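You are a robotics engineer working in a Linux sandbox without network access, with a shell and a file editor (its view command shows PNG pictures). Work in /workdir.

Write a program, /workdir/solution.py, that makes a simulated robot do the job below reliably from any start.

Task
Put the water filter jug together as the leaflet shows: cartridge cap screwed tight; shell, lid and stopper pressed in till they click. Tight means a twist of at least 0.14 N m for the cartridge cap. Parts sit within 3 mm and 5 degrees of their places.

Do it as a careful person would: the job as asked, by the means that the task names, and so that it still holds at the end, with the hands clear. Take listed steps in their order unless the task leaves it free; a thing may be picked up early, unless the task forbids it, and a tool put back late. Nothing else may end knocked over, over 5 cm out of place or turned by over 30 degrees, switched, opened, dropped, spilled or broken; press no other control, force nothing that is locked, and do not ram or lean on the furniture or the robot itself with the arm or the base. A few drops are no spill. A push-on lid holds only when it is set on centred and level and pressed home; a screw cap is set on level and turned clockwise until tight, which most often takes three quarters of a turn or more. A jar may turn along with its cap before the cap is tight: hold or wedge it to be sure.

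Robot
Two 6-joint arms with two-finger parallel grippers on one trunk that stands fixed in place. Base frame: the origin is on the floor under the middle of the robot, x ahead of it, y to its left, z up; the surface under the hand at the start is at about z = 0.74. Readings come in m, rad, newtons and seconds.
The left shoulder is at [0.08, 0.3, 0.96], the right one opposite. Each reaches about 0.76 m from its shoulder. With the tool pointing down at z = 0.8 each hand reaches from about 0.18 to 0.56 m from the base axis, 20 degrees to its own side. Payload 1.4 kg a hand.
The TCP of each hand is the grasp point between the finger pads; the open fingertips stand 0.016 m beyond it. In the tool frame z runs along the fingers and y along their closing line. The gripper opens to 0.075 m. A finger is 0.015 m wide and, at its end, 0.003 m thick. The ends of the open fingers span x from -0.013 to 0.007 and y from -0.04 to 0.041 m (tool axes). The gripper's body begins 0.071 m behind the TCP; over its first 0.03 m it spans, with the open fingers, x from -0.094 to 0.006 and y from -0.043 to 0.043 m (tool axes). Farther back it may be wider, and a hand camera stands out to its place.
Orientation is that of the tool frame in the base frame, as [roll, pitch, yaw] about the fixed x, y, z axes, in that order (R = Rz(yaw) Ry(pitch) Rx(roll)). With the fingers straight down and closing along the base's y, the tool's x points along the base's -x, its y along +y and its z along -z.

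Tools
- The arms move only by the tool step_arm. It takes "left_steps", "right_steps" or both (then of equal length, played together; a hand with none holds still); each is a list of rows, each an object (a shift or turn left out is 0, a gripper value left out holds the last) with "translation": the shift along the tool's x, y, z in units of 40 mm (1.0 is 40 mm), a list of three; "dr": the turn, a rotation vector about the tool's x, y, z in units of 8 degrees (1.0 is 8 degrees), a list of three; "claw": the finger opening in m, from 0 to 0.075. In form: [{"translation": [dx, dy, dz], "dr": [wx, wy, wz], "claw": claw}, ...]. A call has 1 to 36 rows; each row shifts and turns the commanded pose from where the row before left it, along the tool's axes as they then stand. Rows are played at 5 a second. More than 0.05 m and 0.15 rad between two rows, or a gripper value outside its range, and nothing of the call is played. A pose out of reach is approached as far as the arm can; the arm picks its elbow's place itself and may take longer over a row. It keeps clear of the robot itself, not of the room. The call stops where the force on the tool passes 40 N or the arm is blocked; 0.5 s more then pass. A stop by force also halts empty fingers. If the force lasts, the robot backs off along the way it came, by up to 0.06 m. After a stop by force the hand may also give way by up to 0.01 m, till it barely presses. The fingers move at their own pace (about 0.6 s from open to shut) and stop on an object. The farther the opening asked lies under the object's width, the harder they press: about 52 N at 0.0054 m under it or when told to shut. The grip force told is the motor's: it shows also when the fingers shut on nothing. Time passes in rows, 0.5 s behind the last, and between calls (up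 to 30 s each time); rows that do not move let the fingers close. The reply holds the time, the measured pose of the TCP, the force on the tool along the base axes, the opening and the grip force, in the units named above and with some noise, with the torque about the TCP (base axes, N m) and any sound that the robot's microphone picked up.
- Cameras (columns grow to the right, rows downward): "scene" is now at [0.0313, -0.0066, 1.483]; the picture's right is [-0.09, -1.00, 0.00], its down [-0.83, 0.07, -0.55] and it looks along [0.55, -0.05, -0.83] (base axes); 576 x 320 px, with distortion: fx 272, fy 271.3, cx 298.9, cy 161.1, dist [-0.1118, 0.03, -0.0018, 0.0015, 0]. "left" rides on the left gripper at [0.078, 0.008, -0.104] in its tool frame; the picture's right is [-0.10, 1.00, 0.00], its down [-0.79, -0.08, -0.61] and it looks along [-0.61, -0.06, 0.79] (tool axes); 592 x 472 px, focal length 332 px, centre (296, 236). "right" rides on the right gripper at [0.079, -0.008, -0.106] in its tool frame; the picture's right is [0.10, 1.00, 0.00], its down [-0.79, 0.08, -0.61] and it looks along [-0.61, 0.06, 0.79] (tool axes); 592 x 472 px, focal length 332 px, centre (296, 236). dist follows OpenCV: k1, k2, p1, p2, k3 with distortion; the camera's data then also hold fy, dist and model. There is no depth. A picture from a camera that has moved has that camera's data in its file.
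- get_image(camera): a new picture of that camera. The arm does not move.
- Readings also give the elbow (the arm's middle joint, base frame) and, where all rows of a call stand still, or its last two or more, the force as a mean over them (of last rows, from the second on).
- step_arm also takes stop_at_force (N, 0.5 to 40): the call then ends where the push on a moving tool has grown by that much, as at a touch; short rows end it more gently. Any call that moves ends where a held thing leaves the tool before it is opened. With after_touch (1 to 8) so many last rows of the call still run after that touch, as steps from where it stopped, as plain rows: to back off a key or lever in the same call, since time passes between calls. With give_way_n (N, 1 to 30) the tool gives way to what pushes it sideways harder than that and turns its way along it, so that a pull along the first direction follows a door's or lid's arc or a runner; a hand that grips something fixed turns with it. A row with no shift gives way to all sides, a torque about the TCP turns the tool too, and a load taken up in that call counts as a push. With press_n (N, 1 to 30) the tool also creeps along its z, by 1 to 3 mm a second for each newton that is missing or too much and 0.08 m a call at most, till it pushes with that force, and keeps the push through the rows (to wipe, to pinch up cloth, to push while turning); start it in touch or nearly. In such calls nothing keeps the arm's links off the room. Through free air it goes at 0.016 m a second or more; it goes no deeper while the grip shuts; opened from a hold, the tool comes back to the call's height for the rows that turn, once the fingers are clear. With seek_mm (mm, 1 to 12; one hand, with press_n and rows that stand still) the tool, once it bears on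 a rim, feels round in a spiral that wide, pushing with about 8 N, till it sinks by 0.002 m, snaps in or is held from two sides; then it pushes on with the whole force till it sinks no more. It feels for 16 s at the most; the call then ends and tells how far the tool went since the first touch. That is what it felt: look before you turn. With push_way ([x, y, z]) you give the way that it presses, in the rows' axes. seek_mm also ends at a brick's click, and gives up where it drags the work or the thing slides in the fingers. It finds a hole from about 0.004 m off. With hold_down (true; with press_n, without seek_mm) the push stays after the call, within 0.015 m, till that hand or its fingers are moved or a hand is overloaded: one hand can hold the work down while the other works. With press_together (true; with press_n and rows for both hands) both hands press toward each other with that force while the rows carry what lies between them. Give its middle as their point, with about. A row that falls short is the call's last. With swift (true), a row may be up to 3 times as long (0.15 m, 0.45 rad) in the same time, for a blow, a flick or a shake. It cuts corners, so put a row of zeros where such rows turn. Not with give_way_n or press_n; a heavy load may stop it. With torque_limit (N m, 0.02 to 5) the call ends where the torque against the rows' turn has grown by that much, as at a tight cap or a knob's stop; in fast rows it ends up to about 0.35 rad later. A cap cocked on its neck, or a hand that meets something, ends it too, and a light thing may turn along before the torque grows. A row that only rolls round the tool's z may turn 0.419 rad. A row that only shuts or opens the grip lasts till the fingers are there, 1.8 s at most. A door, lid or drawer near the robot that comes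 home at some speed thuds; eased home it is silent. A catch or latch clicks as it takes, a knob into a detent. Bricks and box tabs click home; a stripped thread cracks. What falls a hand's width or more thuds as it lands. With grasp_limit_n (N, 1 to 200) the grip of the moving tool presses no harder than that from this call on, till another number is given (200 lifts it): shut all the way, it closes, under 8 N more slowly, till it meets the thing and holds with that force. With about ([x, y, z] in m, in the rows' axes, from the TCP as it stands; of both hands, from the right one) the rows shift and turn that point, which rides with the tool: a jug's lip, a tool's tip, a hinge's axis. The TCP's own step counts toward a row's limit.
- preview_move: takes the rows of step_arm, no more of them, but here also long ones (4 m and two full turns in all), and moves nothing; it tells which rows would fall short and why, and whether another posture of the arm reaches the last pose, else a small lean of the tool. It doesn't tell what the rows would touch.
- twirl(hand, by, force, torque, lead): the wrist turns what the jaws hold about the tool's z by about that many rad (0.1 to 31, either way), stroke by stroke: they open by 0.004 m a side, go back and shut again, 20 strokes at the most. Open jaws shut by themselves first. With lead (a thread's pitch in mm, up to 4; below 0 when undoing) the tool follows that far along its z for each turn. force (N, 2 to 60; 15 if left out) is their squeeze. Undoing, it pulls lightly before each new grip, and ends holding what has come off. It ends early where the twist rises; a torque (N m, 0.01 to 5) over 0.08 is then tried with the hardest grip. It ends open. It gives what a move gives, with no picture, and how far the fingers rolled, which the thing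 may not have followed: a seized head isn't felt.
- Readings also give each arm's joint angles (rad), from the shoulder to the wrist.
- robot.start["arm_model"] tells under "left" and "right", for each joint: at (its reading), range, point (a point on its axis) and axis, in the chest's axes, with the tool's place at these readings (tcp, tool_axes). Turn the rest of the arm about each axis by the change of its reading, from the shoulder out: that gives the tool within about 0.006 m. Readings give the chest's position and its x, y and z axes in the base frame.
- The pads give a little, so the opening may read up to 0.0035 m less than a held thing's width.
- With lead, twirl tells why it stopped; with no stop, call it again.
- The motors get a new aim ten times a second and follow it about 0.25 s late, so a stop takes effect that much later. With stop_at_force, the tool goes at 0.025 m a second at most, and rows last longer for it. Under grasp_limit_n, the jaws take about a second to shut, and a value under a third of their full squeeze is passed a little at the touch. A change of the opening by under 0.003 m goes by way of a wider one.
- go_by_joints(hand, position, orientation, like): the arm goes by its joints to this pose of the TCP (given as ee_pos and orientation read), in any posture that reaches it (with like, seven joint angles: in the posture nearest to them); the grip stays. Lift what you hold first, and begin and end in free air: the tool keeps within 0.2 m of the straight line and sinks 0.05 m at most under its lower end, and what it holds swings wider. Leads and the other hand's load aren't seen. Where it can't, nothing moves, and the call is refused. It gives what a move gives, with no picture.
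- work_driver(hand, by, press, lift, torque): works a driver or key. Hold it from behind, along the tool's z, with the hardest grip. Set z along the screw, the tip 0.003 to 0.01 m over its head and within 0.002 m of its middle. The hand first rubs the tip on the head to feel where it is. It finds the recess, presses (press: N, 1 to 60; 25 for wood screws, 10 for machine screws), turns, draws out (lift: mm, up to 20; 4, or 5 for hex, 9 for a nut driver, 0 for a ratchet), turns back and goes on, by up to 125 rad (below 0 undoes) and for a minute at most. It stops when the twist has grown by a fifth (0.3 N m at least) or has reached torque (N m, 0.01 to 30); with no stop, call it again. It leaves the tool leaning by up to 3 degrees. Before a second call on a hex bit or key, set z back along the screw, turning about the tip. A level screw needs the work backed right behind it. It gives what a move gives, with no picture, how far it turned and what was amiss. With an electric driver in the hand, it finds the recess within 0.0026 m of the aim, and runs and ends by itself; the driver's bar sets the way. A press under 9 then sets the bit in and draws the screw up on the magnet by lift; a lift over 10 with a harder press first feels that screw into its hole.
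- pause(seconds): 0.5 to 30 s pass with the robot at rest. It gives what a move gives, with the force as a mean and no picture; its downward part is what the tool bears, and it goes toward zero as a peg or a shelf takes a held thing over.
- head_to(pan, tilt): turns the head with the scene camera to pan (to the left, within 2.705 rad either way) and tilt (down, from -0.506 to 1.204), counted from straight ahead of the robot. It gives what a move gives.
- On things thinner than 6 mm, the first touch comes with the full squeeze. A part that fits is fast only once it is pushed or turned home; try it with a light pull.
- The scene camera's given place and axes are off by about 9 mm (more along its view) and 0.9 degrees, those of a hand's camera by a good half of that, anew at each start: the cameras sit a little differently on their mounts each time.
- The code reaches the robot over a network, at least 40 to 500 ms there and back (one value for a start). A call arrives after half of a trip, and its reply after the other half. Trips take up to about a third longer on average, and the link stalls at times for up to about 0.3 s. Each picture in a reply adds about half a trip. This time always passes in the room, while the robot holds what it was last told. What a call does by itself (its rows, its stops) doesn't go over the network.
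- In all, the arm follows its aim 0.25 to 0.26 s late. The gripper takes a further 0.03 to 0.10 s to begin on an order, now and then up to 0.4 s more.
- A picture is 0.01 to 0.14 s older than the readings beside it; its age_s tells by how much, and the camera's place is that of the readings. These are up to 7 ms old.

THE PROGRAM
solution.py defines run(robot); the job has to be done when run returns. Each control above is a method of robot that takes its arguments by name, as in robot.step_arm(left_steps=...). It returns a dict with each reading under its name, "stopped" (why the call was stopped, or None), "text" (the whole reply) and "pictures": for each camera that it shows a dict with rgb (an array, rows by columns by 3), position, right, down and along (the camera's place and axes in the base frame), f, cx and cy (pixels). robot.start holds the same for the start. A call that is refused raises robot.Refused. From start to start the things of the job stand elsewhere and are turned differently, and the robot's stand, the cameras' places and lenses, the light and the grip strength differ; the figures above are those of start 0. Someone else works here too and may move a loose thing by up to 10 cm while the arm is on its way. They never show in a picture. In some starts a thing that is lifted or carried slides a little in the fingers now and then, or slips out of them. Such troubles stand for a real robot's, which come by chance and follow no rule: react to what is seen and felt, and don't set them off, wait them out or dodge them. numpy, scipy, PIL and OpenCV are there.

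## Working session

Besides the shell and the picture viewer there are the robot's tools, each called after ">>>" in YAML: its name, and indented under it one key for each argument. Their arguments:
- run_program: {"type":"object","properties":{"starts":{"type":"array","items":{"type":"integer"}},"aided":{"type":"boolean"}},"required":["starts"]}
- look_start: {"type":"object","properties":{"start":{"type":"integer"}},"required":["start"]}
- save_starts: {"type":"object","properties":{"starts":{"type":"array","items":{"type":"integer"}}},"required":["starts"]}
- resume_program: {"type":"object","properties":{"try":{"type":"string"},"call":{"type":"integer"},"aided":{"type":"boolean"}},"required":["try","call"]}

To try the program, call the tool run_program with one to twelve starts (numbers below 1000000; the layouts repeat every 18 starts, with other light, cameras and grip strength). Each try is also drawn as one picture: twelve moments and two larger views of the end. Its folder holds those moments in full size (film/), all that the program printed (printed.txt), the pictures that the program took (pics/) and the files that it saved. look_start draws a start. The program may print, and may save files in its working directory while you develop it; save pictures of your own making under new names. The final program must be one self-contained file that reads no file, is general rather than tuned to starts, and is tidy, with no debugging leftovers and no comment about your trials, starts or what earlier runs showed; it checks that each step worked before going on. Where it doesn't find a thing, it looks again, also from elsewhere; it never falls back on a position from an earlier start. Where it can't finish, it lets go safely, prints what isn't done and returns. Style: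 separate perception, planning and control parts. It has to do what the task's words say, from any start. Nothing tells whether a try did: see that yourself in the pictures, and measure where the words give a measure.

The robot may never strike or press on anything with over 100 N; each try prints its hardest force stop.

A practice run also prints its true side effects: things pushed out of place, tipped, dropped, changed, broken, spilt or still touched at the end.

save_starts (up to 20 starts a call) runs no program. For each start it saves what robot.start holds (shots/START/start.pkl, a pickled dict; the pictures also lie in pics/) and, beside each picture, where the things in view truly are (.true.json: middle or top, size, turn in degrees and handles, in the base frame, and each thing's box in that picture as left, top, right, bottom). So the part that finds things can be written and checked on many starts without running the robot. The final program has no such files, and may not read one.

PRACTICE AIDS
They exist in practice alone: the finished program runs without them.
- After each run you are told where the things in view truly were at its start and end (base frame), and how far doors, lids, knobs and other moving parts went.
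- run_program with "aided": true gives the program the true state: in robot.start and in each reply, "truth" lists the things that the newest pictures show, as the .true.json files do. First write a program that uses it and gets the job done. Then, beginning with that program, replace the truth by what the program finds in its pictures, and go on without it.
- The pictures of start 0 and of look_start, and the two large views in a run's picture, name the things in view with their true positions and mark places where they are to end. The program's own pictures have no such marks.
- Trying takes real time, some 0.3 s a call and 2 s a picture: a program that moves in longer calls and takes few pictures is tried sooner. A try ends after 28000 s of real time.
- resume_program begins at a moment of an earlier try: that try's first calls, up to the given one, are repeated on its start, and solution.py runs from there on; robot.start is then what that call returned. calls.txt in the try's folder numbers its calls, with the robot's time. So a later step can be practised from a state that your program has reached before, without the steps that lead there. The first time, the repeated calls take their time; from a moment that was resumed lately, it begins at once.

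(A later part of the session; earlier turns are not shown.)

```bash
cd /workdir; cat src/60_control.py; cat dev/log.py dev/truthscene.py
```

```text
# ======================================================================================
# Control: one arm
# ======================================================================================

TWIST_STEP = 5 * DEG


class Link:
    """The robot, its latest readings and the sounds that it has heard."""

    def __init__(self, robot):
        self.robot, self.readings, self.heard = robot, dict(robot.start), []

    def call(self, tool, **arguments):
        try:
            reply = getattr(self.robot, tool)(**arguments)
        except self.robot.Refused as refusal:
            raise Trouble(f"the robot refused a move: {refusal}")
        self.readings.update(reply)
        self.heard += [line for line in reply["text"].splitlines() if line.startswith("heard")]
        return reply

    def clicked(self):
        return any("snap" in sound or "click" in sound for sound in self.heard)

    def picture(self, camera):
        return self.call("get_image", camera=camera)["pictures"][camera]


def eased(count):
    """Shares of a way for so many rows, slow at both ends."""
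    speed = np.minimum(np.minimum(np.arange(count), np.arange(count)[::-1]) + 1, 3)
    return np.cumsum(speed) / speed.sum()


class Arm:
    def __init__(self, link, hand):
        self.link, self.hand = link, hand
        self.aim = self.pose  # the commanded pose, which the soft joints trail
        self.held = None  # the part in the fingers, in the tool frame
        self.stated_mount = self.mount = None

    @property
    def pose(self):
        readings = self.link.readings
        return Pose(Rotation.from_euler("xyz", readings[f"{self.hand}_orientation"]).as_matrix(), readings[f"{self.hand}_ee_pos"])

    @property
    def opening(self):
        return float(self.link.readings[f"{self.hand}_grip_width"])

    @property
    def force(self):
        return np.array(self.link.readings[f"{self.hand}_ft_force"], float)

    @property
    def torque(self):
        return np.array(self.link.readings[f"{self.hand}_wrist_torque"], float)

    def play(self, poses, claw=None, **options):
        """Commands poses row by row. Gives why the robot stopped, or None."""
        now, commanded, *slacks = (slack_at(self.hand, pose) for pose in (self.pose, self.aim, *poses))
        if min(slacks) < min(0.0, now, commanded) - 0.02:
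            raise Trouble("the pose is out of reach")
        poses = [a.toward(b, (i + 1) / count) for a, b in zip([self.aim, *poses], poses)
                 for count in [1 + int(max(np.divide(a.gap(b), (0.045, 0.14))))] for i in range(count)]
        for first in range(0, len(poses), 36):
            rows = []
            for pose in poses[first:first + 36]:
                step = self.aim.inverse() @ pose
                rows.append({"translation": (step.p / 0.04).tolist(), "dr": (rotvec(step.R) / (8 * DEG)).tolist()})
                self.aim = pose
            if claw is not None:
                rows[0]["claw"] = float(np.clip(claw, 0, MAX_OPENING))
            stopped = self.link.call("step_arm", **{f"{self.hand}_steps": rows}, **options)["stopped"]
            if stopped:
                self.aim = self.pose
                return stopped
        return None

    def glide(self, poses, claw=None):
        """Commands poses on a way that should be free."""
        stopped = self.play(poses, claw)
        if stopped:
            raise Trouble(f"the arm was stopped ({stopped})")

    def line(self, goal, pace=0.012, claw=None):
        distance, angle = self.aim.gap(goal)
        count = int(np.ceil(max(distance / pace, angle / (5 * pace), 1)))
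        self.glide([self.aim.toward(goal, share) for share in eased(count + 2 * (count > 1))], claw)

    def follow(self, route, claw=None):
        """Goes through postures, and checks the commanded pose against the readings at the end."""
        joints = np.vstack([np.linspace(a, b, 25) for a, b in zip(route, route[1:])])
        poses = poses_at(self.hand, joints)
        pace = (0.025, 0.1) if self.held else (0.036, 0.125)
        length = np.cumsum([0] + [max(np.divide(a.gap(b), pace)) + 1e-9 for a, b in zip(poses, poses[1:])])
        marks = eased(int(length[-1]) + 3) * length[-1]
        self.glide(poses_at(self.hand, np.array([np.interp(marks, length, column) for column in joints.T]).T), claw)
        if self.aim.gap(self.pose)[0] > 0.025:
            raise Trouble("something holds the hand back")
        self.aim = self.aim.toward(self.pose, 0.25)

    def settle(self, goal, tolerance=0.8 * MM, point=np.zeros(3), tries=6):
        """Nudges the command until a point of the tool is, by the readings, where the goal has it."""
        for attempt in range(tries):
            miss, turn = goal.apply(point) - self.pose.apply(point), rotvec(goal.R @ self.pose.R.T)
            crooked = attempt < 2 and norm(turn) > 0.8 * DEG
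            if norm(miss * [1, 1, 0.5]) < tolerance and not crooked:
                return
            if norm(miss) > 0.015:
                raise Trouble("something holds the hand back")
            aim = self.aim.turned(rot(0.7 * turn * crooked), self.aim.apply(point))
            self.glide([aim.shifted(0.7 * miss)] * 2)

    def reach(self, goal, tolerance=0.8 * MM, point=np.zeros(3), pace=0.012, claw=None):
        self.line(goal, pace, claw)
        self.settle(goal, tolerance, point)

    def miss(self, goal, point):
        return goal.apply(point) - self.pose.apply(point)

    def steady(self, goal, point, tolerance=0.4 * MM, tries=5):
        """Brings a point of the tool plumb over where the goal has it."""
        for _ in range(tries):
            miss = flat(self.miss(goal, point))
            if norm(miss) < tolerance:
                return
            self.glide([self.aim.shifted(0.7 * miss)])

    def lower(self, goal, point, step=2.5 * MM):
        """Lets a point of the tool down to where the goal has it, keeping it plumb. Gives whether it got there."""
        lags = []
        while (miss := self.miss(goal, point))[2] < -0.7 * MM:
            lags.append(self.pose.p[2] - self.aim.p[2])
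            if lags[-1] > np.clip(lags[0], 0, 0.003) + 0.006:
                return False
            self.glide([self.aim.shifted(0.6 * flat(miss) + max(miss[2], -step) * UP)])
        return True

    def bear_down(self, point, most):
        """Pushes down at a point of the tool, harder and harder, till something clicks."""
        pose = self.pose
        for force in range(4, most + 1, 2):
            if self.link.clicked() or self.play([pushing_aim(self.hand, pose, -force * UP, pose.apply(point))]):
                break
        self.line(pose, 0.02)

    def twist(self, point, angle, push, limit):
        """Turns clockwise about the upright through a point of the tool, pushing down.
        Gives whether the turn ended early because the torque had grown by the limit."""
        start = self.pose
        pivot = start.apply(point)
        first, *aims = (pushing_aim(self.hand, start.turned(rot_z(-turn), pivot), -push * UP, pivot)
                        for turn in np.linspace(0, angle, 1 + round(angle / TWIST_STEP)))
        self.line(first, 0.02)
        return bool(self.play(aims, torque_limit=limit))

    def grip(self, opening):
        """Sets the fingers and waits till they stand."""
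        for _ in range(4):
            before = self.opening
            self.play([self.aim] * 2, opening)
            if abs(self.opening - opening) < MM or abs(self.opening - before) < 0.3 * MM:
                return

    def has(self, grip):
        """Whether the shut fingers stand as far apart as they should in a grip."""
        return max(grip.width - 0.006, 0.0004) < self.opening < grip.width + (0.011 if grip.wall else 0.005)

    def calibrate(self):
        shots = []
        for opening in (0.035, MAX_OPENING):
            self.grip(opening)
            shots.append((self.link.picture(self.hand), self.opening))
        self.stated_mount = self.pose.inverse() @ camera_of(shots[-1][0])
        match, self.mount = calibrate_mount(shots, self.stated_mount)
        return match

    def look(self):
        """A view from the hand's camera, and the tool's pose that goes with it."""
        picture = self.link.picture(self.hand)
        tool = camera_of(picture) @ self.stated_mount.inverse()
        view = View(picture, tool @ self.mount)
        view.cover_gripper(tool, self.opening)
        return view, tool


# ---- development logging (not part of the final program)
import time, pickle, traceback, functools, os
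np.set_printoptions(precision=1,suppress=True,linewidth=200)
cv2.setNumThreads(1)
LOG=open('log.txt','w');CALLS=open('moves.txt','w');D={'n':0,'t':0,'tiles':[],'depth':0,'fits':[],'job':None,'pic':0,'truth':{}}
def log(*a):
    print(f"[{D['n']} t{D['t']:.0f}]",*a,file=LOG,flush=True)
def mm(v): return np.round(np.asarray(v)*1000,1)
def show(b): return f"{b.shape.name} c{mm(b.centre)} ax{np.round(b.axis[:2]/DEG,1)} tilt{b.tilt/DEG:.1f}"
_call=Link.call
def call(self,tool,**kw):
    r=_call(self,tool,**kw);D['n']+=1;D['t']=r.get('time',D['t'])
    if tool=='get_image':
        D['pic']=D['n']
        for t in r.get('truth',[]): D['truth'][t['name']]=t
    hand=next((h for h in SIDES if h+'_steps' in kw),None)
    if hand and D['job']:
        a=D['job'].arms[hand];D.setdefault('tz',[]).append(int(round(a.torque[2]*100)))
        print(D['n'],f"t{D['t']:.1f}",hand[0],len(kw[hand+'_steps']),'p',mm(a.pose.p),'lag',mm(a.aim.p-a.pose.p),np.round(rotvec(a.aim.R@a.pose.R.T)/DEG,1),'F',a.force,'T',np.round(a.torque*100).astype(int),f'w{a.opening*1000:.1f}','q',np.round(joints_at(hand,a.pose)/DEG,1),'dq',np.round((joints_at(hand,a.aim)-joints_at(hand,a.pose))*1000).astype(int),file=CALLS,flush=True)
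    if r.get('stopped'): log('STOPPED',r['stopped'])
    for line in r['text'].split('\n'):
        if any(w in line.lower() for w in ('click','thud','crack','sound','heard','short')): log('TEXT',line[:300])
    return r
Link.call=call
def tile(view,bodies,others,label,size=300):
    pts,tan,con=outline(view,bodies,others)
    if len(pts)<3: pts=np.array([bodies[0].foot,bodies[0].top]);tan=np.ones((2,3));con=0*tan
    uv=view.project(pts);off,cl=view.edges(uv,view.normals(pts,tan),con,1.0)
    c=(uv.min(0)+uv.max(0))/2;z=size/((uv.max(0)-uv.min(0)).max()*1.15+30)
    M=np.array([[-z,0,size/2+z*c[0]],[0,-z,size/2+z*c[1]]])
    im=cv2.warpAffine((255*(view.rgb[:,:,::-1]/255)**.8).astype(np.uint8),M,(size,size),flags=cv2.INTER_CUBIC)
    for p,o,k in zip(uv@M[:,:2].T+M[:,2],off,cl):
        cv2.circle(im,tuple(np.rint(p*16).astype(int)),12,(0,200,0) if k>.4 and abs(o)<1 else (0,0,255),-1,cv2.LINE_AA,4)
    cv2.putText(im,label,(2,14),0,.45,(0,0,0),3);cv2.putText(im,label,(2,14),0,.45,(0,255,255),1)
    return im
def keep(view,start,found,others,match,label):
    D['tiles'].append(tile(view,found,others,f"{D['pic']} {label} {match:.2f}"))
    pack=lambda bs:[(b.shape.name,b.foot,b.axis,getattr(b,'handle',None)) for b in bs if b.shape.name!='handle']
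    D['fits'].append(dict(pic=D['pic'],label=label,match=match,camera=(view.camera.R,view.camera.p),free=np.packbits(view.free),start=pack(start),found=pack(found),others=pack(others)))
    log('   ',label,f'{match:.2f}',show(found[0]),'moved',mm(found[0].centre-start[0].centre))
def caller():
    import sys
    return sys._getframe(2).f_code.co_name
_locate,_recognise=locate,recognise
def locate(view,bodies,others=(),*a,**k):
    m,f=_locate(view,bodies,others,*a,**k)
    if not D['depth']: keep(view,bodies,f,others,m,caller())
    return m,f
def recognise(view,scene,guess,*a,**k):
    D['depth']+=1
    try: m,b=_recognise(view,scene,guess,*a,**k)
    finally: D['depth']-=1
    if not D['depth']: keep(view,[guess],[b],scene.bodies([guess.shape]),m,caller())
    return m,b
_roj=recognise_on_jug
def recognise_on_jug(view,scene,part):
    D['depth']+=1
    try: m,b=_roj(view,scene,part)
    finally: D['depth']-=1
    keep(view,[scene.seated(part)],[b],scene.bodies([part]),m,'on_jug');truth_line();return m,b
def truth_line():
    T=D['truth']
    if 'filter jug' not in T or not D['job'].scene: return
    j=T['filter jug'];o=np.array(j['centre'])-.0245*heading(j['yaw']*DEG);o[2]=.876
    log('  TRUTH jug',mm(o[:2]),j['yaw'],'|',' | '.join(f"{p.name} {mm(np.array(t['centre'])-o-p.height/2*UP)} y{t['yaw']:.0f} t{t['tilt']}" for p in PARTS for t in [T.get(NAMES[p])] if t and norm(flat(np.array(t['centre'])-o))<.06))
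def snapshot(job):
    B=lambda b:b and (b.shape.name,b.foot.tolist(),b.axis.tolist(),b.shape.grips.index(b.grip) if b.grip else 0)
    Q=lambda p:(p.R.tolist(),p.p.tolist());S=job.scene
    if not S: return
    D.setdefault('states',{})[D['n']]=dict(arms={h:(Q(a.aim),B(a.held),Q(a.stated_mount),Q(a.mount)) for h,a in job.arms.items()},board=Q(S.board),eye=S.eye.tolist(),head=job.head_error.tolist(),done=[p.name for p in job.done],heard=list(job.link.heard),jug=(S.jug.foot.tolist(),S.jug.axis.tolist(),S.jug.handle.tolist()),loose=[B(b) for b in S.loose.values()],inserted=[p.name for p in S.inserted],readings={k:np.asarray(v).tolist() for k,v in job.link.readings.items() if k.startswith(('left_','right_'))},n=D['n'])
def restore(job,st):
    SH={s.name:s for s in (JUG,*PARTS)};B=lambda b:b and Body(SH[b[0]],b[1],b[2],SH[b[0]].grips[b[3] if len(b)>3 else 0])
    for h,(aim,held,sm,m) in st['arms'].items():
        a=job.arms[h];a.aim,a.held,a.stated_mount,a.mount=Pose(*aim),B(held),Pose(*sm),Pose(*m)
    S=job.scene=Scene(Pose(*st['board']),np.array(st['eye']));job.head_error=np.array(st['head']);job.done=[SH[n] for n in st['done']];job.link.heard=list(st['heard']);S.jug=Jug(*st['jug']);S.loose={SH[b[0]]:B(b) for b in st['loose']};S.inserted=[SH[n] for n in st['inserted']]
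    job.planner=Planner(S);D['n']=st['n']
def traced(cls,name):
    f=getattr(cls,name)
    @functools.wraps(f)
    def g(self,*a,**k):
        log(name,*[x.name if isinstance(x,Shape) else x.hand if isinstance(x,Arm) else show(x) if isinstance(x,Body) else f'{x:.4f}' if isinstance(x,float) else str(x) if isinstance(x,Exception) else '' for x in a])
        if name in ('fetch','insert','press','screw','centre_tank','fit','recover'): snapshot(self)
        try: return f(self,*a,**k)
        except Trouble as e:
            if not hasattr(e,'seen'): e.seen=1;log('TROUBLE in',name,':',e)
            raise
    setattr(cls,name,g)
for n,f in list(vars(Job).items()):
    if callable(f) and not isinstance(f,staticmethod) and n not in ('__init__','other','park','take_fix','check_held','run','overview','travel','let_go','hover','search','stroke','persevere','withdraw'): traced(Job,n)
_lower=Arm.lower
def lower(self,goal,point,*a,**k):
    m0=self.miss(goal,point);r=_lower(self,goal,point,*a,**k);log('  lower',r,'miss',mm(m0),'->',mm(self.miss(goal,point)));return r
Arm.lower=lower
_twist=Arm.twist
def twist(self,*a,**k):
    p0=self.pose;r=_twist(self,*a,**k);D.setdefault('bits',[]).append(f"{p0.gap(self.pose)[1]/DEG:.0f}:{'STOP' if r else int(round(self.torque[2]*100))}");return r
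Arm.twist=twist
_stroke=Job.stroke
def stroke(self,*a,**k):
    D['bits']=[];r=_stroke(self,*a,**k);log('  twist',*D['bits']);return r
Job.stroke=stroke
_bear=Arm.bear_down
def bear_down(self,*a,**k):
    n0=D['n'];_bear(self,*a,**k);log('  bear_down steps',D['n']-n0-1,'clicked',self.link.clicked())
Arm.bear_down=bear_down
_seat,_toff=seat_of,tank_offset
def seat_of(view,tank,part,others):
    m,h,t=_seat(view,tank,part,others);b=Body(part,tank.at(h),tank.axis);keep(view,[b],[b],others,m,'seat');log(f'  SEAT {part.name} {m:.2f} h {h*1000:.1f} tilt {t/DEG:.1f}');return m,h,t
def tank_offset(view,stack,handle):
    m,o=_toff(view,stack,handle);j=Jug(stack[0].at(-TANK_OVER_JUG)-o,stack[0].axis,handle);keep(view,[j],[j],stack,m,'offset');log(f'  OFFSET {m:.2f}',mm(o),'sight',np.round(unit(stack[0].foot-view.camera.p),1));truth_line();return m,o
_upd,_sj=Survey.update,Survey.jug
def update(self,scene,parts):
    _upd(self,scene,parts);log('  SURVEY',*[f"{p.name.split()[-1]} {mm(scene.loose[p].centre[:2]).astype(int)}" if p in scene.loose else p.name+' --' for p in parts])
def sjug(self,scene):
    m,j=_sj(self,scene);log(f'  JUG {m:.2f}',mm(j.foot[:2]),f'{bearing(j.handle)/DEG:.0f}');return m,j
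Survey.update,Survey.jug=update,sjug
_fix=Job.take_fix
def take_fix(self,arm,*a,**k):
    fix=_fix(self,arm,*a,**k)
    txt=''
    if arm.held:
        p=fix.place_of(arm.pose,arm.held);txt=f'held foot {mm(p.foot)} tilt {p.tilt/DEG:.1f} | in hand {mm(arm.held.foot)} lean {lean_of(arm.held)/DEG:.1f} side {arm.held.axis[1]/DEG:.1f}'
    log('  FIX',mm(fix.origin),np.round(rotvec(fix.skew.R)[:2]/DEG,1),txt);truth_line()
    return fix
Job.take_fix=take_fix
def run(robot):
    t0,c0=time.time(),time.process_time()
    if 'STATE' in globals(): robot.start={**STATE['readings'],**robot.start}
    job=D['job']=Job(robot)
    try:
        if 'STATE' in globals(): restore(job,STATE);resumed(job)
        else: job.run()
    except Exception as e:
        log(traceback.format_exc());print('EXC',repr(e)[:200])
    T=D['tiles']
    for i in range(0,len(T),30):
        ims=T[i:i+30];ims=ims+[ims[0]*0]*(-len(ims)%6)
        cv2.imwrite(f'fits{i//30}.jpg',np.vstack([np.hstack(ims[j:j+6]) for j in range(0,len(ims),6)]))
    pickle.dump(D.get('states'),open('states.pkl','wb'))
    pickle.dump(D['fits'],open('fits.pkl','wb'))
    print(f"calls {D['n']} sim {D['t']:.0f} wall {time.time()-t0:.0f} cpu {time.process_time()-c0:.0f}")
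NAMES={TANK:'filter tank',SHELL:'cartridge shell',BLOCK:'carbon block',SCREEN:'filter screen',CAP:'cartridge cap',LID:'tank lid',STOPPER:'filler stopper',JUG:'filter jug'}
def truth_body(scene,part,t):
    c=np.array(t['centre']);tilt=t['tilt']*DEG
    if tilt>60*DEG: d=heading(t['yaw']*DEG+np.pi/2)
    else: d=unit([scene.beside_board(c+e)-scene.beside_board(c-e) for e in 1e-4*np.eye(3)])
    ax=np.sin(tilt)*d+np.cos(tilt)*UP
    return Body(part,c-ax*part.height/2,ax)
def truth_scene(T):
    j=T['filter jug']['centre']
    scene=Scene(Pose(p=(j[0],j[1]+.025,BOARD_Z)),np.array([.03,0,1.48]))
    for part in PARTS: scene.loose[part]=truth_body(scene,part,T[NAMES[part]])
    return scene
```

```bash
cd /workdir; cat src/30_scene.py src/35_survey.py
```

```text
# ======================================================================================
# Perception: what is known of the table
# ======================================================================================

SHOULDER_PLATE = (np.array([0.04, 0, 0.8]), np.array([0.28, 0.86, 0.19]))
HEAD_MAST = (np.array([0, 0, 1.2]), np.array([0.1, 0.1, 0.7]))
BACKDROP = 0.22  # from the board's middle to the leaflet and the baskets, which lean away
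SEEN = 0.42  # the least match at which a part counts as found


def on_jug(body):
    return body.centre[2] > BOARD_Z + 0.11


class Scene:
    """The board, the jug on it, the parts that lie about and those that are in the jug, in the base frame."""

    def __init__(self, board, eye):
        self.board = board  # the middle of its upper face
        self.eye = eye  # the place of the head's camera
        self.jug = Jug(board.p, UP, -board.R[:, 1])
        self.loose, self.inserted = {}, []
        self.ruled_out = []  # parts, each with a spot where a close look did not find it

    def shift(self, by):
        self.board, self.eye, self.jug = self.board.shifted(by), self.eye + by, self.jug.shifted(by)
        self.loose = {part: body.shifted(by) for part, body in self.loose.items()}

    def seated(self, part, height=None):
        """A part on the jug's axis: at its seat, or at another height over the tank's underside."""
        return Body(part, self.jug.at(TANK_OVER_JUG + (part.seat if height is None else height)))

    def bodies(self, ignore=()):
        everything = [self.jug, *self.loose.values(), *map(self.seated, self.inserted)]
        return [body for body in everything if body.shape not in ignore]

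    def beside_board(self, points):
        """How far points are from the board, seen from above; below zero over it."""
        return box_distance(self.board.inverse().apply(points)[..., :2], 0, BOARD_SIZE[:2])

    def distance(self, points, ignore=(), ground=True):
        """How far points are from the nearest thing."""
        local = self.board.inverse().apply(points)
        distances = [box_distance(points, *SHOULDER_PLATE), box_distance(points, *HEAD_MAST),
                     0.9 * (BACKDROP - local[:, 0] + 0.45 * local[:, 2])]
        if ground:
            distances += [points[:, 2] - TABLE_Z, box_distance(local, -BOARD_SIZE[2] / 2 * UP, BOARD_SIZE)]
        return np.min(distances + [body.distance(points) for body in self.bodies(ignore)], axis=0)

    def may_hold(self, part, spot):
        """Whether a part could lie at a spot on the table."""
        x, y, _ = self.board.inverse().apply(spot)
        return (-0.21 < x < BACKDROP and abs(y) < 0.58 and norm(flat(spot - self.jug.foot)) > 0.05 + 0.7 * part.radius
                and all(other is not part or norm(flat(spot - place)) > 0.025 for other, place in self.ruled_out))

    def lying(self, part, spot, axis):
        """A part with its middle over a spot: at rest on the board, or else touching the table."""
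        body = centred(part, flat(spot), axis)
        at_rest = np.abs(part.rests - body.tilt).min() < DEG
        on_board = self.beside_board(spot) < (0.4 if at_rest else -1) * part.radius
        return body.shifted(((BOARD_Z if on_board else TABLE_Z) - body.extent()[0]) * UP)

    def settled(self, body, guess):
        """A body that a hand has seen, freed of that hand's errors: at rest, and in the line in which the head saw it.
        One that lies on something else stays as it was seen."""
        rest = min(body.shape.rests, key=lambda tilt: abs(tilt - body.tilt))
        axis = tilted(rest, bearing(body.axis)) if abs(rest - body.tilt) < 6 * DEG else body.axis
        grounded = self.lying(body.shape, body.centre, axis)
        if self.distance(grounded.rims(), [body.shape], ground=False).min() < 0 and body.foot[2] > grounded.foot[2] + 0.008:
            return body
        if norm(flat(body.centre - guess.centre)) > 0.025:
            return grounded
        body, sight = self.lying(body.shape, guess.centre, axis), guess.centre - self.eye
        return body.shifted(flat(sight) * (body.centre - guess.centre)[2] / sight[2])

    def in_place(self, body):
        """Whether a part is where it is to be let go in the jug, or lower."""
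        part, seat = body.shape, self.seated(body.shape)
        return (norm(flat(body.centre - seat.centre)) < 6 * MM and body.tilt < 6 * DEG
                and body.foot[2] - seat.foot[2] < min(part.release - part.seat, 0.012) + 4 * MM)

    def likely_axes(self, part, spot):
        """The ways in which a part tends to lie at a spot: upright, propped on the board's edge, or on its side."""
        axes = [UP]
        if abs(self.beside_board(spot)) < part.radius + 0.02:
            outward = [self.beside_board(spot + step) - self.beside_board(spot - step) for step in 0.005 * np.eye(3)]
            steepest = np.arctan(1.3 * BOARD_SIZE[2] / part.radius)
            axes += [tilted(share * steepest, bearing(outward)) for share in (0.55, 0.95)]
        for tilt in part.rests[1:]:
            axes += [tilted(tilt, azimuth) for azimuth in np.arange(0, 360 if tilt < 3 else 1, 20) * DEG]
        return axes

    def free_spots(self, part, margin, apart=0.07):
        """Spots on the board, or on the table next to it, with a margin of room around the part."""
        grid = np.array([(x, y, 0.02) for x in np.arange(-0.15, 0.081, 0.01) for y in np.arange(-0.46, 0.461, 0.02)])
        spots = self.board.apply(grid)
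        room = np.minimum(self.distance(spots, [part], ground=False), np.linalg.norm(spots - self.jug.foot, axis=1) - JUG.radius)
        spare = np.minimum(room - margin, np.abs(self.beside_board(spots)) - margin / 8) - part.radius
        chosen = []
        for i in np.argsort(-spare):
            if spare[i] > 0 and all(norm(spots[i] - other) > apart for other in chosen):
                chosen.append(spots[i])
        return chosen


def best_pose(view, starts, others, radius, count):
    """Slides each of several bodies over the picture, and fits the most promising. Gives the best match and its body."""
    trials = []
    for body in starts:
        trials += slide(view, [body], others, view.f * radius / norm(body.centre - view.camera.p), 1)
    fits = [locate(view, start, others, 0.014, 0.2) for _, start in best_first(trials)[:count]]
    match, (body,) = max(fits, key=lambda fit: fit[0] - 0.04 * fit[1][0].tilt, default=(0.0, starts[:1]))
    return match, turned_over(body) if body.shape is BLOCK and body.axis[2] < 0 else body


def recognise(view, scene, guess, radius=0.035):
    """Finds what lies where a part is thought to be: that part or one like it in a likely way, or else that part
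    in any way. Gives the match and the body."""
    others, fits = scene.bodies([guess.shape]), []
    for part in PARTS:
        if part.colour == guess.shape.colour and abs(part.radius - guess.shape.radius) < 0.01 and part not in scene.inserted:
            starts = [scene.lying(part, guess.centre, axis) for axis in [guess.axis] + scene.likely_axes(part, guess.centre)]
            fits.append(best_pose(view, starts, others, radius, 5))
    if max(match for match, _ in fits) < SEEN + 0.1:
        starts = [scene.lying(guess.shape, guess.centre, axis).shifted(rise * UP)
                  for axis in directions(18 * DEG) for rise in (0, 0.02)]
        fits.append(best_pose(view, starts, scene.bodies(scene.loose), radius, 10))
    return max(fits, key=lambda fit: fit[0] - 0.04 * fit[1].tilt)


def recognise_on_jug(view, scene, part):
    """Finds a part that lies in any way on the jug or in it. Gives the match and the body."""
    stack = [scene.seated(other) for other in scene.inserted] or scene.jug.pieces()
    match, (host, *_) = locate(view, stack, (), 0.03, 0.06)
    if match > 0.2:
        view.camera = view.camera.turned(swing(host.axis, UP), host.foot).shifted(stack[0].foot - host.foot)
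    low, high = scene.seated(part).centre, scene.seated(part, max(part.mouth, TANK.height) + 0.01).centre
    centres = np.linspace(low, high, 2 + int(norm(high - low) / 0.018))
    fits = [best_pose(view, [centred(part, centre, axis) for centre in centres for axis in axes], stack, 0.05, 6)
            for axes in ([UP], directions(22 * DEG))]
    return max(fits, key=lambda fit: fit[0] - 0.04 * fit[1].tilt)


def seat_of(view, tank, part, others):
    """Finds a part on the axis of the tank. Gives the match, its height over the tank's underside and its tilt there."""
    starts = [Body(part, tank.at(part.seat + rise), tank.axis) for rise in np.arange(-2, 13, 2) * MM]
    match, (body,) = best_first(refine(view, [start], others, (3, 2, 1.5, 1), (5e-5, 5e-5, 0.01), 0.05) for start in starts)[0]
    return match, float((body.foot - tank.foot) @ tank.axis), angle_between(body.axis, tank.axis)


def tank_offset(view, stack, handle):
    """Finds the jug's wall under the tank and what is on it. Gives the match and the tank's offset from the jug's axis."""
    tank = stack[0]
    jug = Jug(tank.at(-TANK_OVER_JUG), tank.axis, handle)
    starts = [jug] + [jug.shifted(3 * MM * heading(azimuth)) for azimuth in np.arange(8) * np.pi / 4]
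    match, (jug,) = best_first(refine(view, [start], stack, (2, 1.5, 1, 1), (0.005, 0.005, 1e-5), 1e-3) for start in starts)[0]
    return match, flat(tank.at(TANK.mouth) - jug.top)


class Fix:
    """Where the fitted tank's underside is for one arm, from a look by its hand. The readings misjudge how
    the hand leans, and the upright tank shows by how much."""

    def __init__(self, tool, tank):
        level = swing(tank.axis, UP)
        self.origin = tool.p + level @ (tank.foot - tool.p)
        self.skew = Pose(tool.R.T @ level @ tool.R)

    def expected(self, tool, body):
        """A body counted from the tank's underside, as the hand's camera should find it."""
        return body.shifted(self.origin).moved(tool @ (tool @ self.skew).inverse())

    def place_of(self, tool, held):
        """A part given in the tool frame, counted from the tank's underside."""
        return held.moved(tool @ self.skew).shifted(-self.origin)

    def pose_for(self, near, held, height):
        """The tool pose that puts a held part upright at a height on the tank's axis."""
        return carrying(near @ self.skew, held, Body(held.shape, self.origin + height * UP)) @ self.skew.inverse()


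# ======================================================================================
# Perception: searching a picture by colour
# ======================================================================================

SPOTTED = 0.3  # the least score at which a patch of colour may be a part


def ramp(value, low, high):
    return ((value - low) / (high - low)).clip(0, 1)


class Survey:
    """Finds the board, the jug and the parts in a view by their colours and silhouettes."""

    def __init__(self, view):
        self.view = view
        small = cv2.pyrDown(view.rgb) + 10
        palest = small[small.min(2) >= np.percentile(small.min(2), 96)].mean(0)
        r, g, b = np.moveaxis(small * np.clip(palest.mean() / palest, 0.88, 1.14), 2, 0)
        light = np.percentile(r[r / b >= min(1.4, np.percentile(r / b, 90))], 92)
        blue = ramp(b / r, 0.95, 1.5) * ramp(r / light, 0.75, 0.55)
        tints = {"blue": blue, "yellow": ramp((g - b) / r, 0.27, 0.43) * ramp(r / g, 0.9, 1.0),
                 "white": ramp(b / light, 0.45, 0.8) * ramp(b / r, 0.7, 0.9) * (1 - blue),
                 "black": ramp(r / light, 0.55, 0.35) * ramp(b / r, 1.5, 1.25) * ramp(b / r, 0.6, 0.85)}
        self.tints = {colour: (tint * view.free[::2, ::2]).astype(np.float32) for colour, tint in tints.items()}

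    def board(self):
        """The frame of the board's upper face and its length as seen, or None."""
        yellow = cv2.morphologyEx(self.tints["yellow"], cv2.MORPH_OPEN, np.ones((5, 5)))
        points = self.view.on_level(2 * np.argwhere(yellow > 0.5)[:, ::-1], BOARD_Z)
        if len(points) < 500:
            return None
        board = Pose(p=np.median(points, axis=0))
        for margin in (0.05, 0.05, 0.05, 0.02):
            near = points[box_distance(board.inverse().apply(points), 0, BOARD_SIZE) < margin]
            if len(near) < 500:
                return None
            middle, size, angle = cv2.minAreaRect(near[:, :2].astype(np.float32))
            board = Pose(rot_z(((angle + 45) % 90 - 45) * DEG), (*middle, BOARD_Z))
        return board.shifted((min(size) - BOARD_SIZE[0]) / 2 * board.R[:, 0]), max(size) + 4 * MM

    def silhouettes(self, bodies):
        return [cv2.convexHull(np.rint(8 * self.view.project(body.rims())).astype(np.int32)) for body in bodies]

    def erase(self, bodies):
        """Marks the area of bodies as explained."""
        for body, hull in zip(bodies, self.silhouettes(bodies)):
            cv2.fillConvexPoly(self.tints[body.shape.colour], hull, 0, shift=4)
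            cv2.polylines(self.tints[body.shape.colour], [hull], True, 0, 3, shift=4)

    def match(self, bodies, radius):
        """Shifts bodies of one colour over the table to where that colour fills them and ends at their outline."""
        view, centre = self.view, bodies[0].centre
        scale = view.f / norm(centre - view.camera.p) / 2
        middle, tint = view.project(centre) / 2, self.tints[bodies[0].shape.colour]
        reach, ring = int(radius * scale) + 1, max(2, int(0.008 * scale))
        if np.any(middle < -reach) or np.any(middle > np.add(tint.shape[::-1], reach)) or scale > 1500:
            return 0.0, np.zeros(3)
        hulls = self.silhouettes(bodies)
        low, high = np.vstack(hulls).min((0, 1)) // 16 - ring, np.vstack(hulls).max((0, 1)) // 16 + ring + 2
        fine = np.zeros(4 * (high - low)[::-1], np.float32)
        for hull in hulls:
            cv2.fillConvexPoly(fine, hull - 16 * low + 6, 1, shift=2)
        inside = cv2.resize(fine, None, fx=0.25, fy=0.25, interpolation=cv2.INTER_AREA)
        around = cv2.dilate(inside, cv2.getStructuringElement(cv2.MORPH_ELLIPSE, (2 * ring + 1,) * 2)) - inside
        area = cv2.warpAffine(tint, np.c_[np.eye(2), reach - low], (high - low + 2 * reach).tolist())
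        _, score, _, best = cv2.minMaxLoc(cv2.matchTemplate(area, inside / inside.sum() - around / around.sum(), cv2.TM_CCORR))
        return score, view.on_level(2 * (middle + best - reach), centre[2]) - centre

    def jug(self, scene):
        """The match and the place of the jug, with what is in it, found by its handle."""
        trials = []
        for spot in scene.board.apply([(x, y, 0) for x in (-0.06, 0.06) for y in (-0.18, -0.06, 0.06, 0.18)]):
            for azimuth in np.arange(0, 360, 15) * DEG:
                jug = Jug(spot, UP, heading(azimuth))
                score, shift = self.match(jug.pieces()[1:], 0.065)
                trials.append((score, jug.shifted(shift)))
        fits = []
        for score, jug in best_first(trials)[:12]:
            jug = jug.shifted(self.match(jug.pieces()[1:], 0.015)[1])
            stack = [Body(part, jug.at(TANK_OVER_JUG + part.seat)) for part in scene.inserted]
            match, (jug, *_) = refine(self.view, jug.pieces() + stack, (), (8, 6, 4, 3, 2, 1.5), (0.02, 0.02, 1e-4), (1e-3, 1e-3, 0.2))
            fits.append((match * (score > SPOTTED), Jug(flat(jug.foot) + BOARD_Z * UP, UP, jug.handle)))
        return best_first(fits)[0]

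    def near(self, scene, part, spot):
        """The best score and body for a part that lies close to a spot, in any likely way."""
        trials = []
        for axis in scene.likely_axes(part, spot):
            body = scene.lying(part, spot, axis)
            score, shift = self.match([body], 0.02)
            trials.append((score - 0.04 * body.tilt, body.shifted(shift)))
        return best_first(trials)[0]

    def anywhere(self, scene, part):
        """The best score and body for a part on the table, away from where it is known not to be."""
        trials = []
        for spot in scene.board.apply([(x, y, 0) for x in (-0.15, -0.05, 0.05, 0.15) for y in np.arange(-0.5, 0.51, 0.1)]):
            body = scene.lying(part, spot, UP)
            score, shift = self.match([body], 0.055)
            if scene.may_hold(part, body.centre + shift):
                trials.append((score, body.centre + shift))
        return best_first([(0.0, None)] + [self.near(scene, part, spot) for _, spot in best_first(trials)[:6]])[0]

    def update(self, scene, parts):
        """Brings the places of these loose parts up to date. One that is not seen stays where it was."""
        floor = rod("glare", "white", scene.jug.foot, scene.jug.at(4 * MM), JUG.radius)
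        stack = [scene.seated(part) for part in scene.inserted]
        self.erase([floor, *scene.jug.pieces()[1:], *stack, *(b for b in scene.loose.values() if b.shape not in parts)])
        missing = []
        for part in sorted(parts, key=lambda part: -part.radius):
            score, body = self.near(scene, part, scene.loose[part].centre) if part in scene.loose else (0, None)
            if score > SPOTTED:
                scene.loose[part] = body
                self.erase([body])
            elif not (body and stack and self.view.overlap(stack[0], scene.loose[part])):
                missing.append(part)
        for part in missing:
            score, body = self.anywhere(scene, part)
            if score > SPOTTED:
                scene.loose[part] = body
                self.erase([body])
```

```bash
cd /workdir; for s in 37 38 40 42 43 44 45 47 50 51; do echo "== $s"; grep -E "TROUBLE|STOPPED|TEXT|Trace|Error" runs/013_start$s/log.txt | cut -c1-140 | awk '{printf "%s; ", $0}' | sed 's/TEXT heard: //g; s/STOPPED //g' | cut -c1-900; echo; grep TRUTH runs/013_start$s/log.txt | tail -1 | sed -E 's/ +/ /g; s/cartridge //g' | cut -c1-330; grep TRUTH runs/013_start$s/log.txt | head -1 | cut -c1-60; done
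```

```text
== 37
[121 t166] snap; [442 t661] stopped in row 3 (left hand): the torque grew by the amount asked; the commanded pose is now the measured one; [460 t684] stopped in row 2 (left hand): the torque grew by the amount asked; the commanded pose is now the measured one; [507 t741] snap; [539 t785] snap; [564 t825] pop; [565 t826] snap; 

[610 t891] TRUTH jug [389.4 142.3] -98.0 | tank [-1.4 -0.3 0. ] y-117 t0 | shell [ -1.4 -0.3 -33.5] y-161 t0 | carbon block [ 1.6 -6.3 -30. ] y-127 t0 | screen [ 3.6 -2.3 32.5] y87 t0 | cap [-1.4 -0.3 30.7] y-157 t0 | lid [-1.4 -0.3 64. ] y-161 t0 | stopper [-1.4 -0.3 82.7] y-68 t0
[36 t63]   TRUTH jug [392.  139.5] -90.0 | 
== 38
[167 t278] snap; [188 t317] TROUBLE in fetch : neither hand can get there; [496 t847] stopped in row 4 (left hand): the torque grew by the amount asked; the commanded pose is now the measured one; [508 t867] stopped in row 2 (left hand): the torque grew by the amount asked; the commanded pose is now the measured one; [551 t933] snap; [588 t992] snap; 

[605 t1019] TRUTH jug [442.4 139.5] -91.0 | tank [-0.4 -0.5 0. ] y-108 t0 | shell [ -0.4 -0.5 -33.5] y-150 t0 | carbon block [ -4.4 -0.5 -30. ] y-35 t0 | screen [ 1.6 0.5 32.5] y28 t0 | cap [-0.4 -0.5 30.7] y-123 t0 | lid [-0.4 -0.5 64. ] y-10 t0 | stopper [-0.4 -0.5 82.7] y60 t0
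[36 t74]   TRUTH jug [442.  139.5] -90.0 | 
== 40
[115 t156] snap; [210 t318] TROUBLE in take : the fingers missed the screen; [221 t334] TROUBLE in fetch : neither hand can get there; [232 t381] TROUBLE in fetch : neither hand can get there; [243 t427] TROUBLE in fetch : neither hand can get there; [256 t506] TROUBLE in take : the pose is out of reach; [267 t522] TROUBLE in fetch : neither hand can get there; 

[192 t263] TRUTH jug [392. 89.5] -90.0 | tank [1. 0.5 0. ] y64 t0 | shell [ 1. 0.5 -33.5] y166 t0 | carbon block [ 1. 1.5 -30. ] y13 t180
[36 t59]   TRUTH jug [392.   89.5] -90.0 | 
== 42
[169 t282] snap; [509 t888] stopped in row 4 (left hand): the torque grew by the amount asked; the commanded pose is now the measured one; [520 t908] stopped in row 3 (left hand): the torque grew by the amount asked; the commanded pose is now the measured one; [531 t924] stopped in row 3 (left hand): the torque grew by the amount asked; the commanded pose is now the measured one; [546 t945] stopped in row 3 (left hand): the torque grew by the amount asked; the commanded pose is now the measured one; [595 t1019] snap; [639 t1089] snap; 

[652 t1113] TRUTH jug [486.6 140.3] -108.0 | tank [-0.6 -1.3 0. ] y-114 t0 | shell [ -0.6 -1.3 -33.5] y-77 t0 | carbon block [ 3.4 4.7 -29. ] y-23 t0 | screen [-1.6 -1.3 32.5] y148 t0 | cap [-0.6 -1.3 30.7] y73 t0 | lid [-0.6 -1.3 64. ] y-10 t0 | stopper [-0.6 -1.3 82.7] y37 t0
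[36 t76]   TRUTH jug [492.  139.5] -90.0 | 
== 43
[215 t298] snap; [234 t335] TROUBLE in fetch : neither hand can get there; [539 t804] stopped in row 3 (left hand): the torque grew by the amount asked; the commanded pose is now the measured one; [550 t820] stopped in row 2 (left hand): the torque grew by the amount asked; the commanded pose is now the measured one; [601 t884] snap; [644 t940] snap; [706 t1034] pop; [707 t1034] snap; [782 t1160] pop; [783 t1160] snap; [785 t1163] TROUBLE in centre_tank : the tank does not stay in the middle of the jug; 

[797 t1191] TRUTH jug [491.9 92.5] -92.0 | tank [ 1.1 -0.5 0. ] y-110 t0 | shell [ 1.1 -0.5 -33.5] y152 t0 | carbon block [ -1.9 -2.5 -30. ] y-157 t0 | screen [-0.9 0.5 32.5] y-37 t0 | cap [ 1.1 -0.5 30.7] y-90 t0 | lid [ 1.1 -0.5 64. ] y124 t0 | stopper [ 1.1 -0.5 82.7] y-147 t0
[49 t78]   TRUTH jug [492.   89.5] -90.0 | 
== 44
[131 t223] snap; [460 t838] stopped in row 2 (right hand): the torque grew by the amount asked; the commanded pose is now the measured one; [475 t862] stopped in row 2 (right hand): the torque grew by the amount asked; the commanded pose is now the measured one; [478 t866] TROUBLE in screw : the pose is out of reach; [500 t916] stopped in row 3 (right hand): the torque grew by the amount asked; the commanded pose is now the measured one; [514 t936] stopped in row 3 (right hand): the torque grew by the amount asked; the commanded pose is now the measured one; [568 t1022] snap; [607 t1090] snap; 

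[675 t1223] TRUTH jug [488.1 2.5] -88.0 | tank [0.9 0.5 0. ] y-45 t0 | shell [ 0.9 0.5 -33.5] y173 t0 | carbon block [ -2.1 -5.5 -30. ] y-76 t0 | screen [-0.1 -0.5 32.5] y124 t0 | cap [ 0.9 0.5 30.7] y-80 t0 | lid [ 0.9 0.5 64. ] y165 t0 | stopper [ 0.9 0.5 82.7] y70 t0
[41 t85]   TRUTH jug [492.  -10.5] -90.0 | 
== 45
[152 t206] snap; [168 t270] TROUBLE in take : something holds the hand back; [184 t336] TROUBLE in take : something holds the hand back; [199 t402] TROUBLE in take : something holds the hand back; [320 t611] TROUBLE in take : the pose is out of reach; [332 t658] TROUBLE in take : the pose is out of reach; [541 t961] stopped in row 4 (left hand): the torque grew by the amount asked; the commanded pose is now the measured one; [553 t977] stopped in row 3 (left hand): the torque grew by the amount asked; the commanded pose is now the measured one; [567 t992] stopped in row 3 (left hand): the torque grew by the amount asked; the commanded pose is now the measured one; [611 t1043] snap; [650 t1095] snap; [674 t1133] pop; [694 t1168] snap; [698 t1171] pop; [699 t1172] snap; 

[710 t1190] TRUTH jug [440.4 138.3] -98.0 | tank [0.6 0.7 0. ] y-111 t0 | shell [ 0.6 0.7 -33.5] y-89 t0 | carbon block [ 0.6 0.7 -30. ] y-89 t180 | screen [ 2.6 -1.3 32.5] y-121 t0 | cap [ 0.6 0.7 30.7] y-164 t0 | lid [ 0.6 0.7 64. ] y-161 t0 | stopper [ 0.6 0.7 82.7] y-128 t0
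[37 t62]   TRUTH jug [442.   89.5] -90.0 | 
== 47
[127 t170] snap; [222 t337] stopped in row 2 (right hand): the force on the tool passed its limit at 40 N (the readings are from after the stop); the; [222 t337] TROUBLE in take : the arm was stopped (stopped in row 2 (right hand): the force on the tool passed its limit at 40 N (the reading; [240 t395] stopped in row 2 (right hand): the force on the tool passed its limit at 44 N (the readings are from after the stop); the; [240 t395] TROUBLE in take : the arm was stopped (stopped in row 2 (right hand): the force on the tool passed its limit at 44 N (the reading; [264 t460] TROUBLE in take : the fingers missed the screen; [540 t847] stopped in row 3 (right hand): the torque grew by the amount asked; the commanded pose is now the measured one; [553 t861] stopped in row 2 (right hand): the torque grew by the amount asked; the commanded pose is now the measured one; [601 t926] snap; [637 t97

[681 t1047] TRUTH jug [392. -10.5] -90.0 | tank [ 1. -0.5 0. ] y47 t0 | shell [ 1. -0.5 -33.5] y-39 t0 | carbon block [ 0. -3.5 -30. ] y-61 t0 | screen [ 0. -2.5 32.5] y-86 t0 | cap [ 1. -0.5 30.7] y-76 t0 | lid [ 1. -0.5 64. ] y142 t0 | stopper [ 1. -0.5 82.7] y33 t0
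[40 t65]   TRUTH jug [392.  -10.5] -90.0 | 
== 50
[150 t218] snap; [216 t338] TROUBLE in take : the fingers missed the screen; [236 t379] TROUBLE in fetch : neither hand can get there; [264 t496] TROUBLE in take : the fingers missed the screen; [506 t891] stopped in row 3 (left hand): the torque grew by the amount asked; the commanded pose is now the measured one; [517 t907] stopped in row 3 (left hand): the torque grew by the amount asked; the commanded pose is now the measured one; [564 t966] snap; [594 t1011] snap; [622 t1052] pop; 

[637 t1073] TRUTH jug [347.1 87.5] -88.0 | tank [-0.1 0.5 0. ] y55 t0 | shell [ -0.1 0.5 -33.5] y156 t0 | carbon block [ -5.1 -0.5 -30. ] y-112 t0 | screen [ 2.9 -0.5 32.5] y16 t0 | cap [-0.1 0.5 30.7] y69 t0 | lid [-0.1 0.5 64. ] y86 t0 | stopper [-0.1 0.5 82.7] y-168 t0
[36 t60]   TRUTH jug [342.   89.5] -90.0 | 
== 51
[120 t160] snap; [207 t290] TROUBLE in take : the screen is not where it was; [457 t616] stopped in row 3 (left hand): the torque grew by the amount asked; the commanded pose is now the measured one; [468 t628] stopped in row 3 (left hand): the torque grew by the amount asked; the commanded pose is now the measured one; [509 t679] snap; [546 t726] snap; 

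[590 t790] TRUTH jug [392.9 37.5] -92.0 | tank [-2.9 0.5 0. ] y110 t0 | shell [ -2.9 0.5 -33.5] y106 t0 | carbon block [ -2.9 1.5 -30. ] y-36 t180 | screen [ 1.1 -2.5 32.5] y-163 t0 | cap [-2.9 0.5 30.7] y52 t0 | lid [-2.9 0.5 64. ] y-65 t0 | stopper [-2.9 0.5 82.7] y69 t0
[35 t58]   TRUTH jug [392.   39.5] -90.0 | 
```

```bash
cd /workdir; ./lg 013_start50 590 640 | grep -vE "FIX|take_fix|lower" | cut -c1-150; ./mv_ 013_start50 612 628
```

```text
[594 t1011] TEXT heard: snap
[600 t1016] bear_down steps 0 clicked True
[603 t1020] check_seat left stopper 0.0040
[604 t1020] TRUTH jug [347.1 87.5] -88.0 | tank [2.9 -1.5 0 ] y55 t0 | stopper [2.9 -1.5 82.7] y-168 t0
[604 t1020] seat 0.83 stopper c[350.4 76.7 977.7] ax[-1.8 2.2] tilt2.9 moved [0 0 0.]
[604 t1020] SEAT stopper 0.83 h 84.1 tilt 0.8
[604 t1020] centre_tank
[604 t1020] measure_tank
[604 t1020] look_at jug c[347.6 85.6 841 ] ax[0 0.] tilt0.0 
[606 t1022] measure_tank 0.60 tank c[348.2 73.7 925.9] ax[-2.3 2.5] tilt3.4 moved [0.6 -11.8 13.9]
[606 t1022] offset 0.58 jug c[348.8 69.5 855 ] ax[-2.3 2.5] tilt3.4 moved [0 0 0.]
[606 t1022] OFFSET 0.58 [2.3 1.2 0 ] sight [0.7 -0.6 -0.4]
[606 t1022] TRUTH jug [347.1 87.5] -88.0 | tank [2.9 -1.5 0 ] y55 t0 | stopper [2.9 -1.5 82.7] y-168 t0
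[606 t1022] look_at jug c[347.6 85.6 841 ] ax[0 0.] tilt0.0 
[609 t1032] measure_tank 0.47 tank c[347.4 96.9 935.6] ax[-1.2 -4.1] tilt4.2 moved [-0.1 11.3 23.6]
[609 t1032] offset 0.63 jug c[346.8 106.8 864.8] ax[-1.2 -4.1] tilt4.2 moved [0 0 0.]
[609 t1032] OFFSET 0.63 [2.2 -4.9 0 ] sight [0.3 0.9 -0.2]
[609 t1032] TRUTH jug [347.1 87.5] -88.0 | tank [2.9 -1.5 0 ] y55 t0 | stopper [2.9 -1.5 82.7] y-168 t0
[609 t1032] clasp left stopper c[3 0 18.8] ax[-24.2 -0 ] tilt155.0 
[612 t1043] TRUTH jug [347.1 87.5] -88.0 | tank [2.9 -1.5 0 ] y55 t0 | stopper [2.9 -1.5 82.7] y-168 t0
[615 t1046] TRUTH jug [347.1 87.5] -88.0 | tank [2.9 -1.5 0 ] y55 t0 | stopper [2.9 -1.5 82.7] y-168 t0
[622 t1052] TEXT heard: pop
[632 t1061] measure_tank
[632 t1061] look_at jug c[347.6 85.6 841 ] ax[0 0.] tilt0.0 
[634 t1063] measure_tank 0.60 tank c[345.8 75.2 925.7] ax[-2.2 2.4] tilt3.3 moved [-1.8 -10.4 13.7]
[634 t1063] offset 0.58 jug c[349 69.9 854.8] ax[-2.2 2.4] tilt3.3 moved [0 0 0.]
[634 t1063] OFFSET 0.58 [-0.4 2.3 0 ] sight [0.7 -0.6 -0.4]
[634 t1063] TRUTH jug [347.1 87.5] -88.0 | tank [-0.1 0.5 0 ] y55 t0 | stopper [-0.1 0.5 82.7] y-168 t0
[634 t1063] look_at jug c[347.6 85.6 841 ] ax[0 0.] tilt0.0 
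[637 t1073] measure_tank 0.47 tank c[344.8 98.6 936 ] ax[-1.1 -4.1] tilt4.3 moved [-2.8 13.1 24 ]
[637 t1073] offset 0.67 jug c[346.5 106 865.2] ax[-1.1 -4.1] tilt4.3 moved [0 0 0.]
[637 t1073] OFFSET 0.67 [-0.3 -2.3 0 ] sight [0.3 0.9 -0.2]
[637 t1073] TRUTH jug [347.1 87.5] -88.0 | tank [-0.1 0.5 0 ] y55 t0 | stopper [-0.1 0.5 82.7] y-168 t0
[637 t1073] free_hands
613 t1044.2 l 1 p [344.9 80.9 1016.5] lag [-0.8 0.1 0.8] [-0.1 -0 -0.2] F [1.8 -0.9 2.2] T [4 8 0] w29.5 dq [0 -4 1 1 -2 -3]
614 t1045.6 l 4 p [345.3 80.7 996.1] lag [-1.2 0.3 -0.2] [-0.1 0 -0.2] F [1.4 -0.3 1.1] T [2 5 0] w29.5 dq [0 -5 6 -2 -2 -3]
616 t1047.2 l 2 p [344.9 80.8 996.2] lag [-1.5 0.5 -0 ] [-0.1 0 -0.2] F [0.5 0.3 0.1] T [-3 -2 -1] w29.5 dq [-1 -6 7 -1 -2 -3]
617 t1048.3 l 2 p [344.6 81.2 995.7] lag [-1.2 0.1 0.5] [0 -0.1 -0.2] F [-0.1 -1.1 -0.6] T [3 -5 0] w16.0 dq [-2 -5 4 0 0 -2]
618 t1049.3 l 2 p [344.6 81.2 995.7] lag [-1.2 0.1 0.5] [0 -0.1 -0.2] F [0.2 0.4 0.5] T [7 -5 0] w16.0 dq [-2 -5 4 0 0 -2]
619 t1050.1 l 1 p [343.6 80.7 996.4] lag [-2.8 0.8 -0.2] [0 0.1 -0.2] F [5 -2.7 2.2] T [14 11 -8] w16.0 dq [-3 -9 10 1 0 0]
620 t1050.9 l 1 p [342.7 81.9 996.1] lag [-3.8 0.2 0.1] [0 -0 -0.1] F [1.2 -0.7 1.7] T [6 4 -1] w16.0 dq [-7 -12 12 0 3 4]
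621 t1051.7 l 1 p [342 81.7 996.1] lag [-4.4 0.1 0.1] [-0.1 0 -0.2] F [1.3 -0.8 0.6] T [7 4 -2] w16.0 dq [-8 -14 14 -1 1 4]
622 t1052.5 l 1 p [340.1 81.4 996.2] lag [-3.3 0.3 -0 ] [-0.1 0.2 -0.2] F [2.3 -0.7 0.2] T [4 6 1] w16.0 dq [-4 -10 10 1 -3 1]
623 t1053.2 l 1 p [340.2 81.4 996.1] lag [-2.9 0.3 0.1] [-0.1 0.2 -0.1] F [1.9 0.2 0 ] T [0 -1 -3] w16.0 dq [-3 -8 8 2 -2 2]
624 t1054.0 l 1 p [340.1 81.4 996.1] lag [-2.3 0.4 0.1] [-0.1 0.2 -0.1] F [1.7 -0.2 0.1] T [-1 1 1] w16.0 dq [-2 -7 7 2 -3 1]
625 t1054.8 l 1 p [340.1 81.4 996.1] lag [-1.8 0.5 0.1] [-0.1 0.2 -0.1] F [0.4 -1.1 0.5] T [0 2 1] w16.0 dq [-1 -6 5 2 -3 0]
626 t1055.6 l 1 p [340.3 81.6 996.1] lag [-1.5 0.4 0.1] [-0.1 0.2 -0.2] F [-0.2 0.2 -1 ] T [-3 3 1] w16.0 dq [0 -4 4 2 -4 -1]
627 t1056.4 l 1 p [340.3 81.6 996.1] lag [-1.1 0.3 0.1] [-0.1 0.2 -0.2] F [0.4 -0.3 0.3] T [-1 -1 -1] w16.0 dq [0 -3 3 2 -4 -2]
628 t1057.2 l 1 p [340.4 81.7 996.1] lag [-0.9 0.1 0.1] [-0.1 0.2 -0.2] F [0.1 -0.1 -0.5] T [-1 0 -3] w16.0 dq [1 -2 1 2 -4 -2]
```

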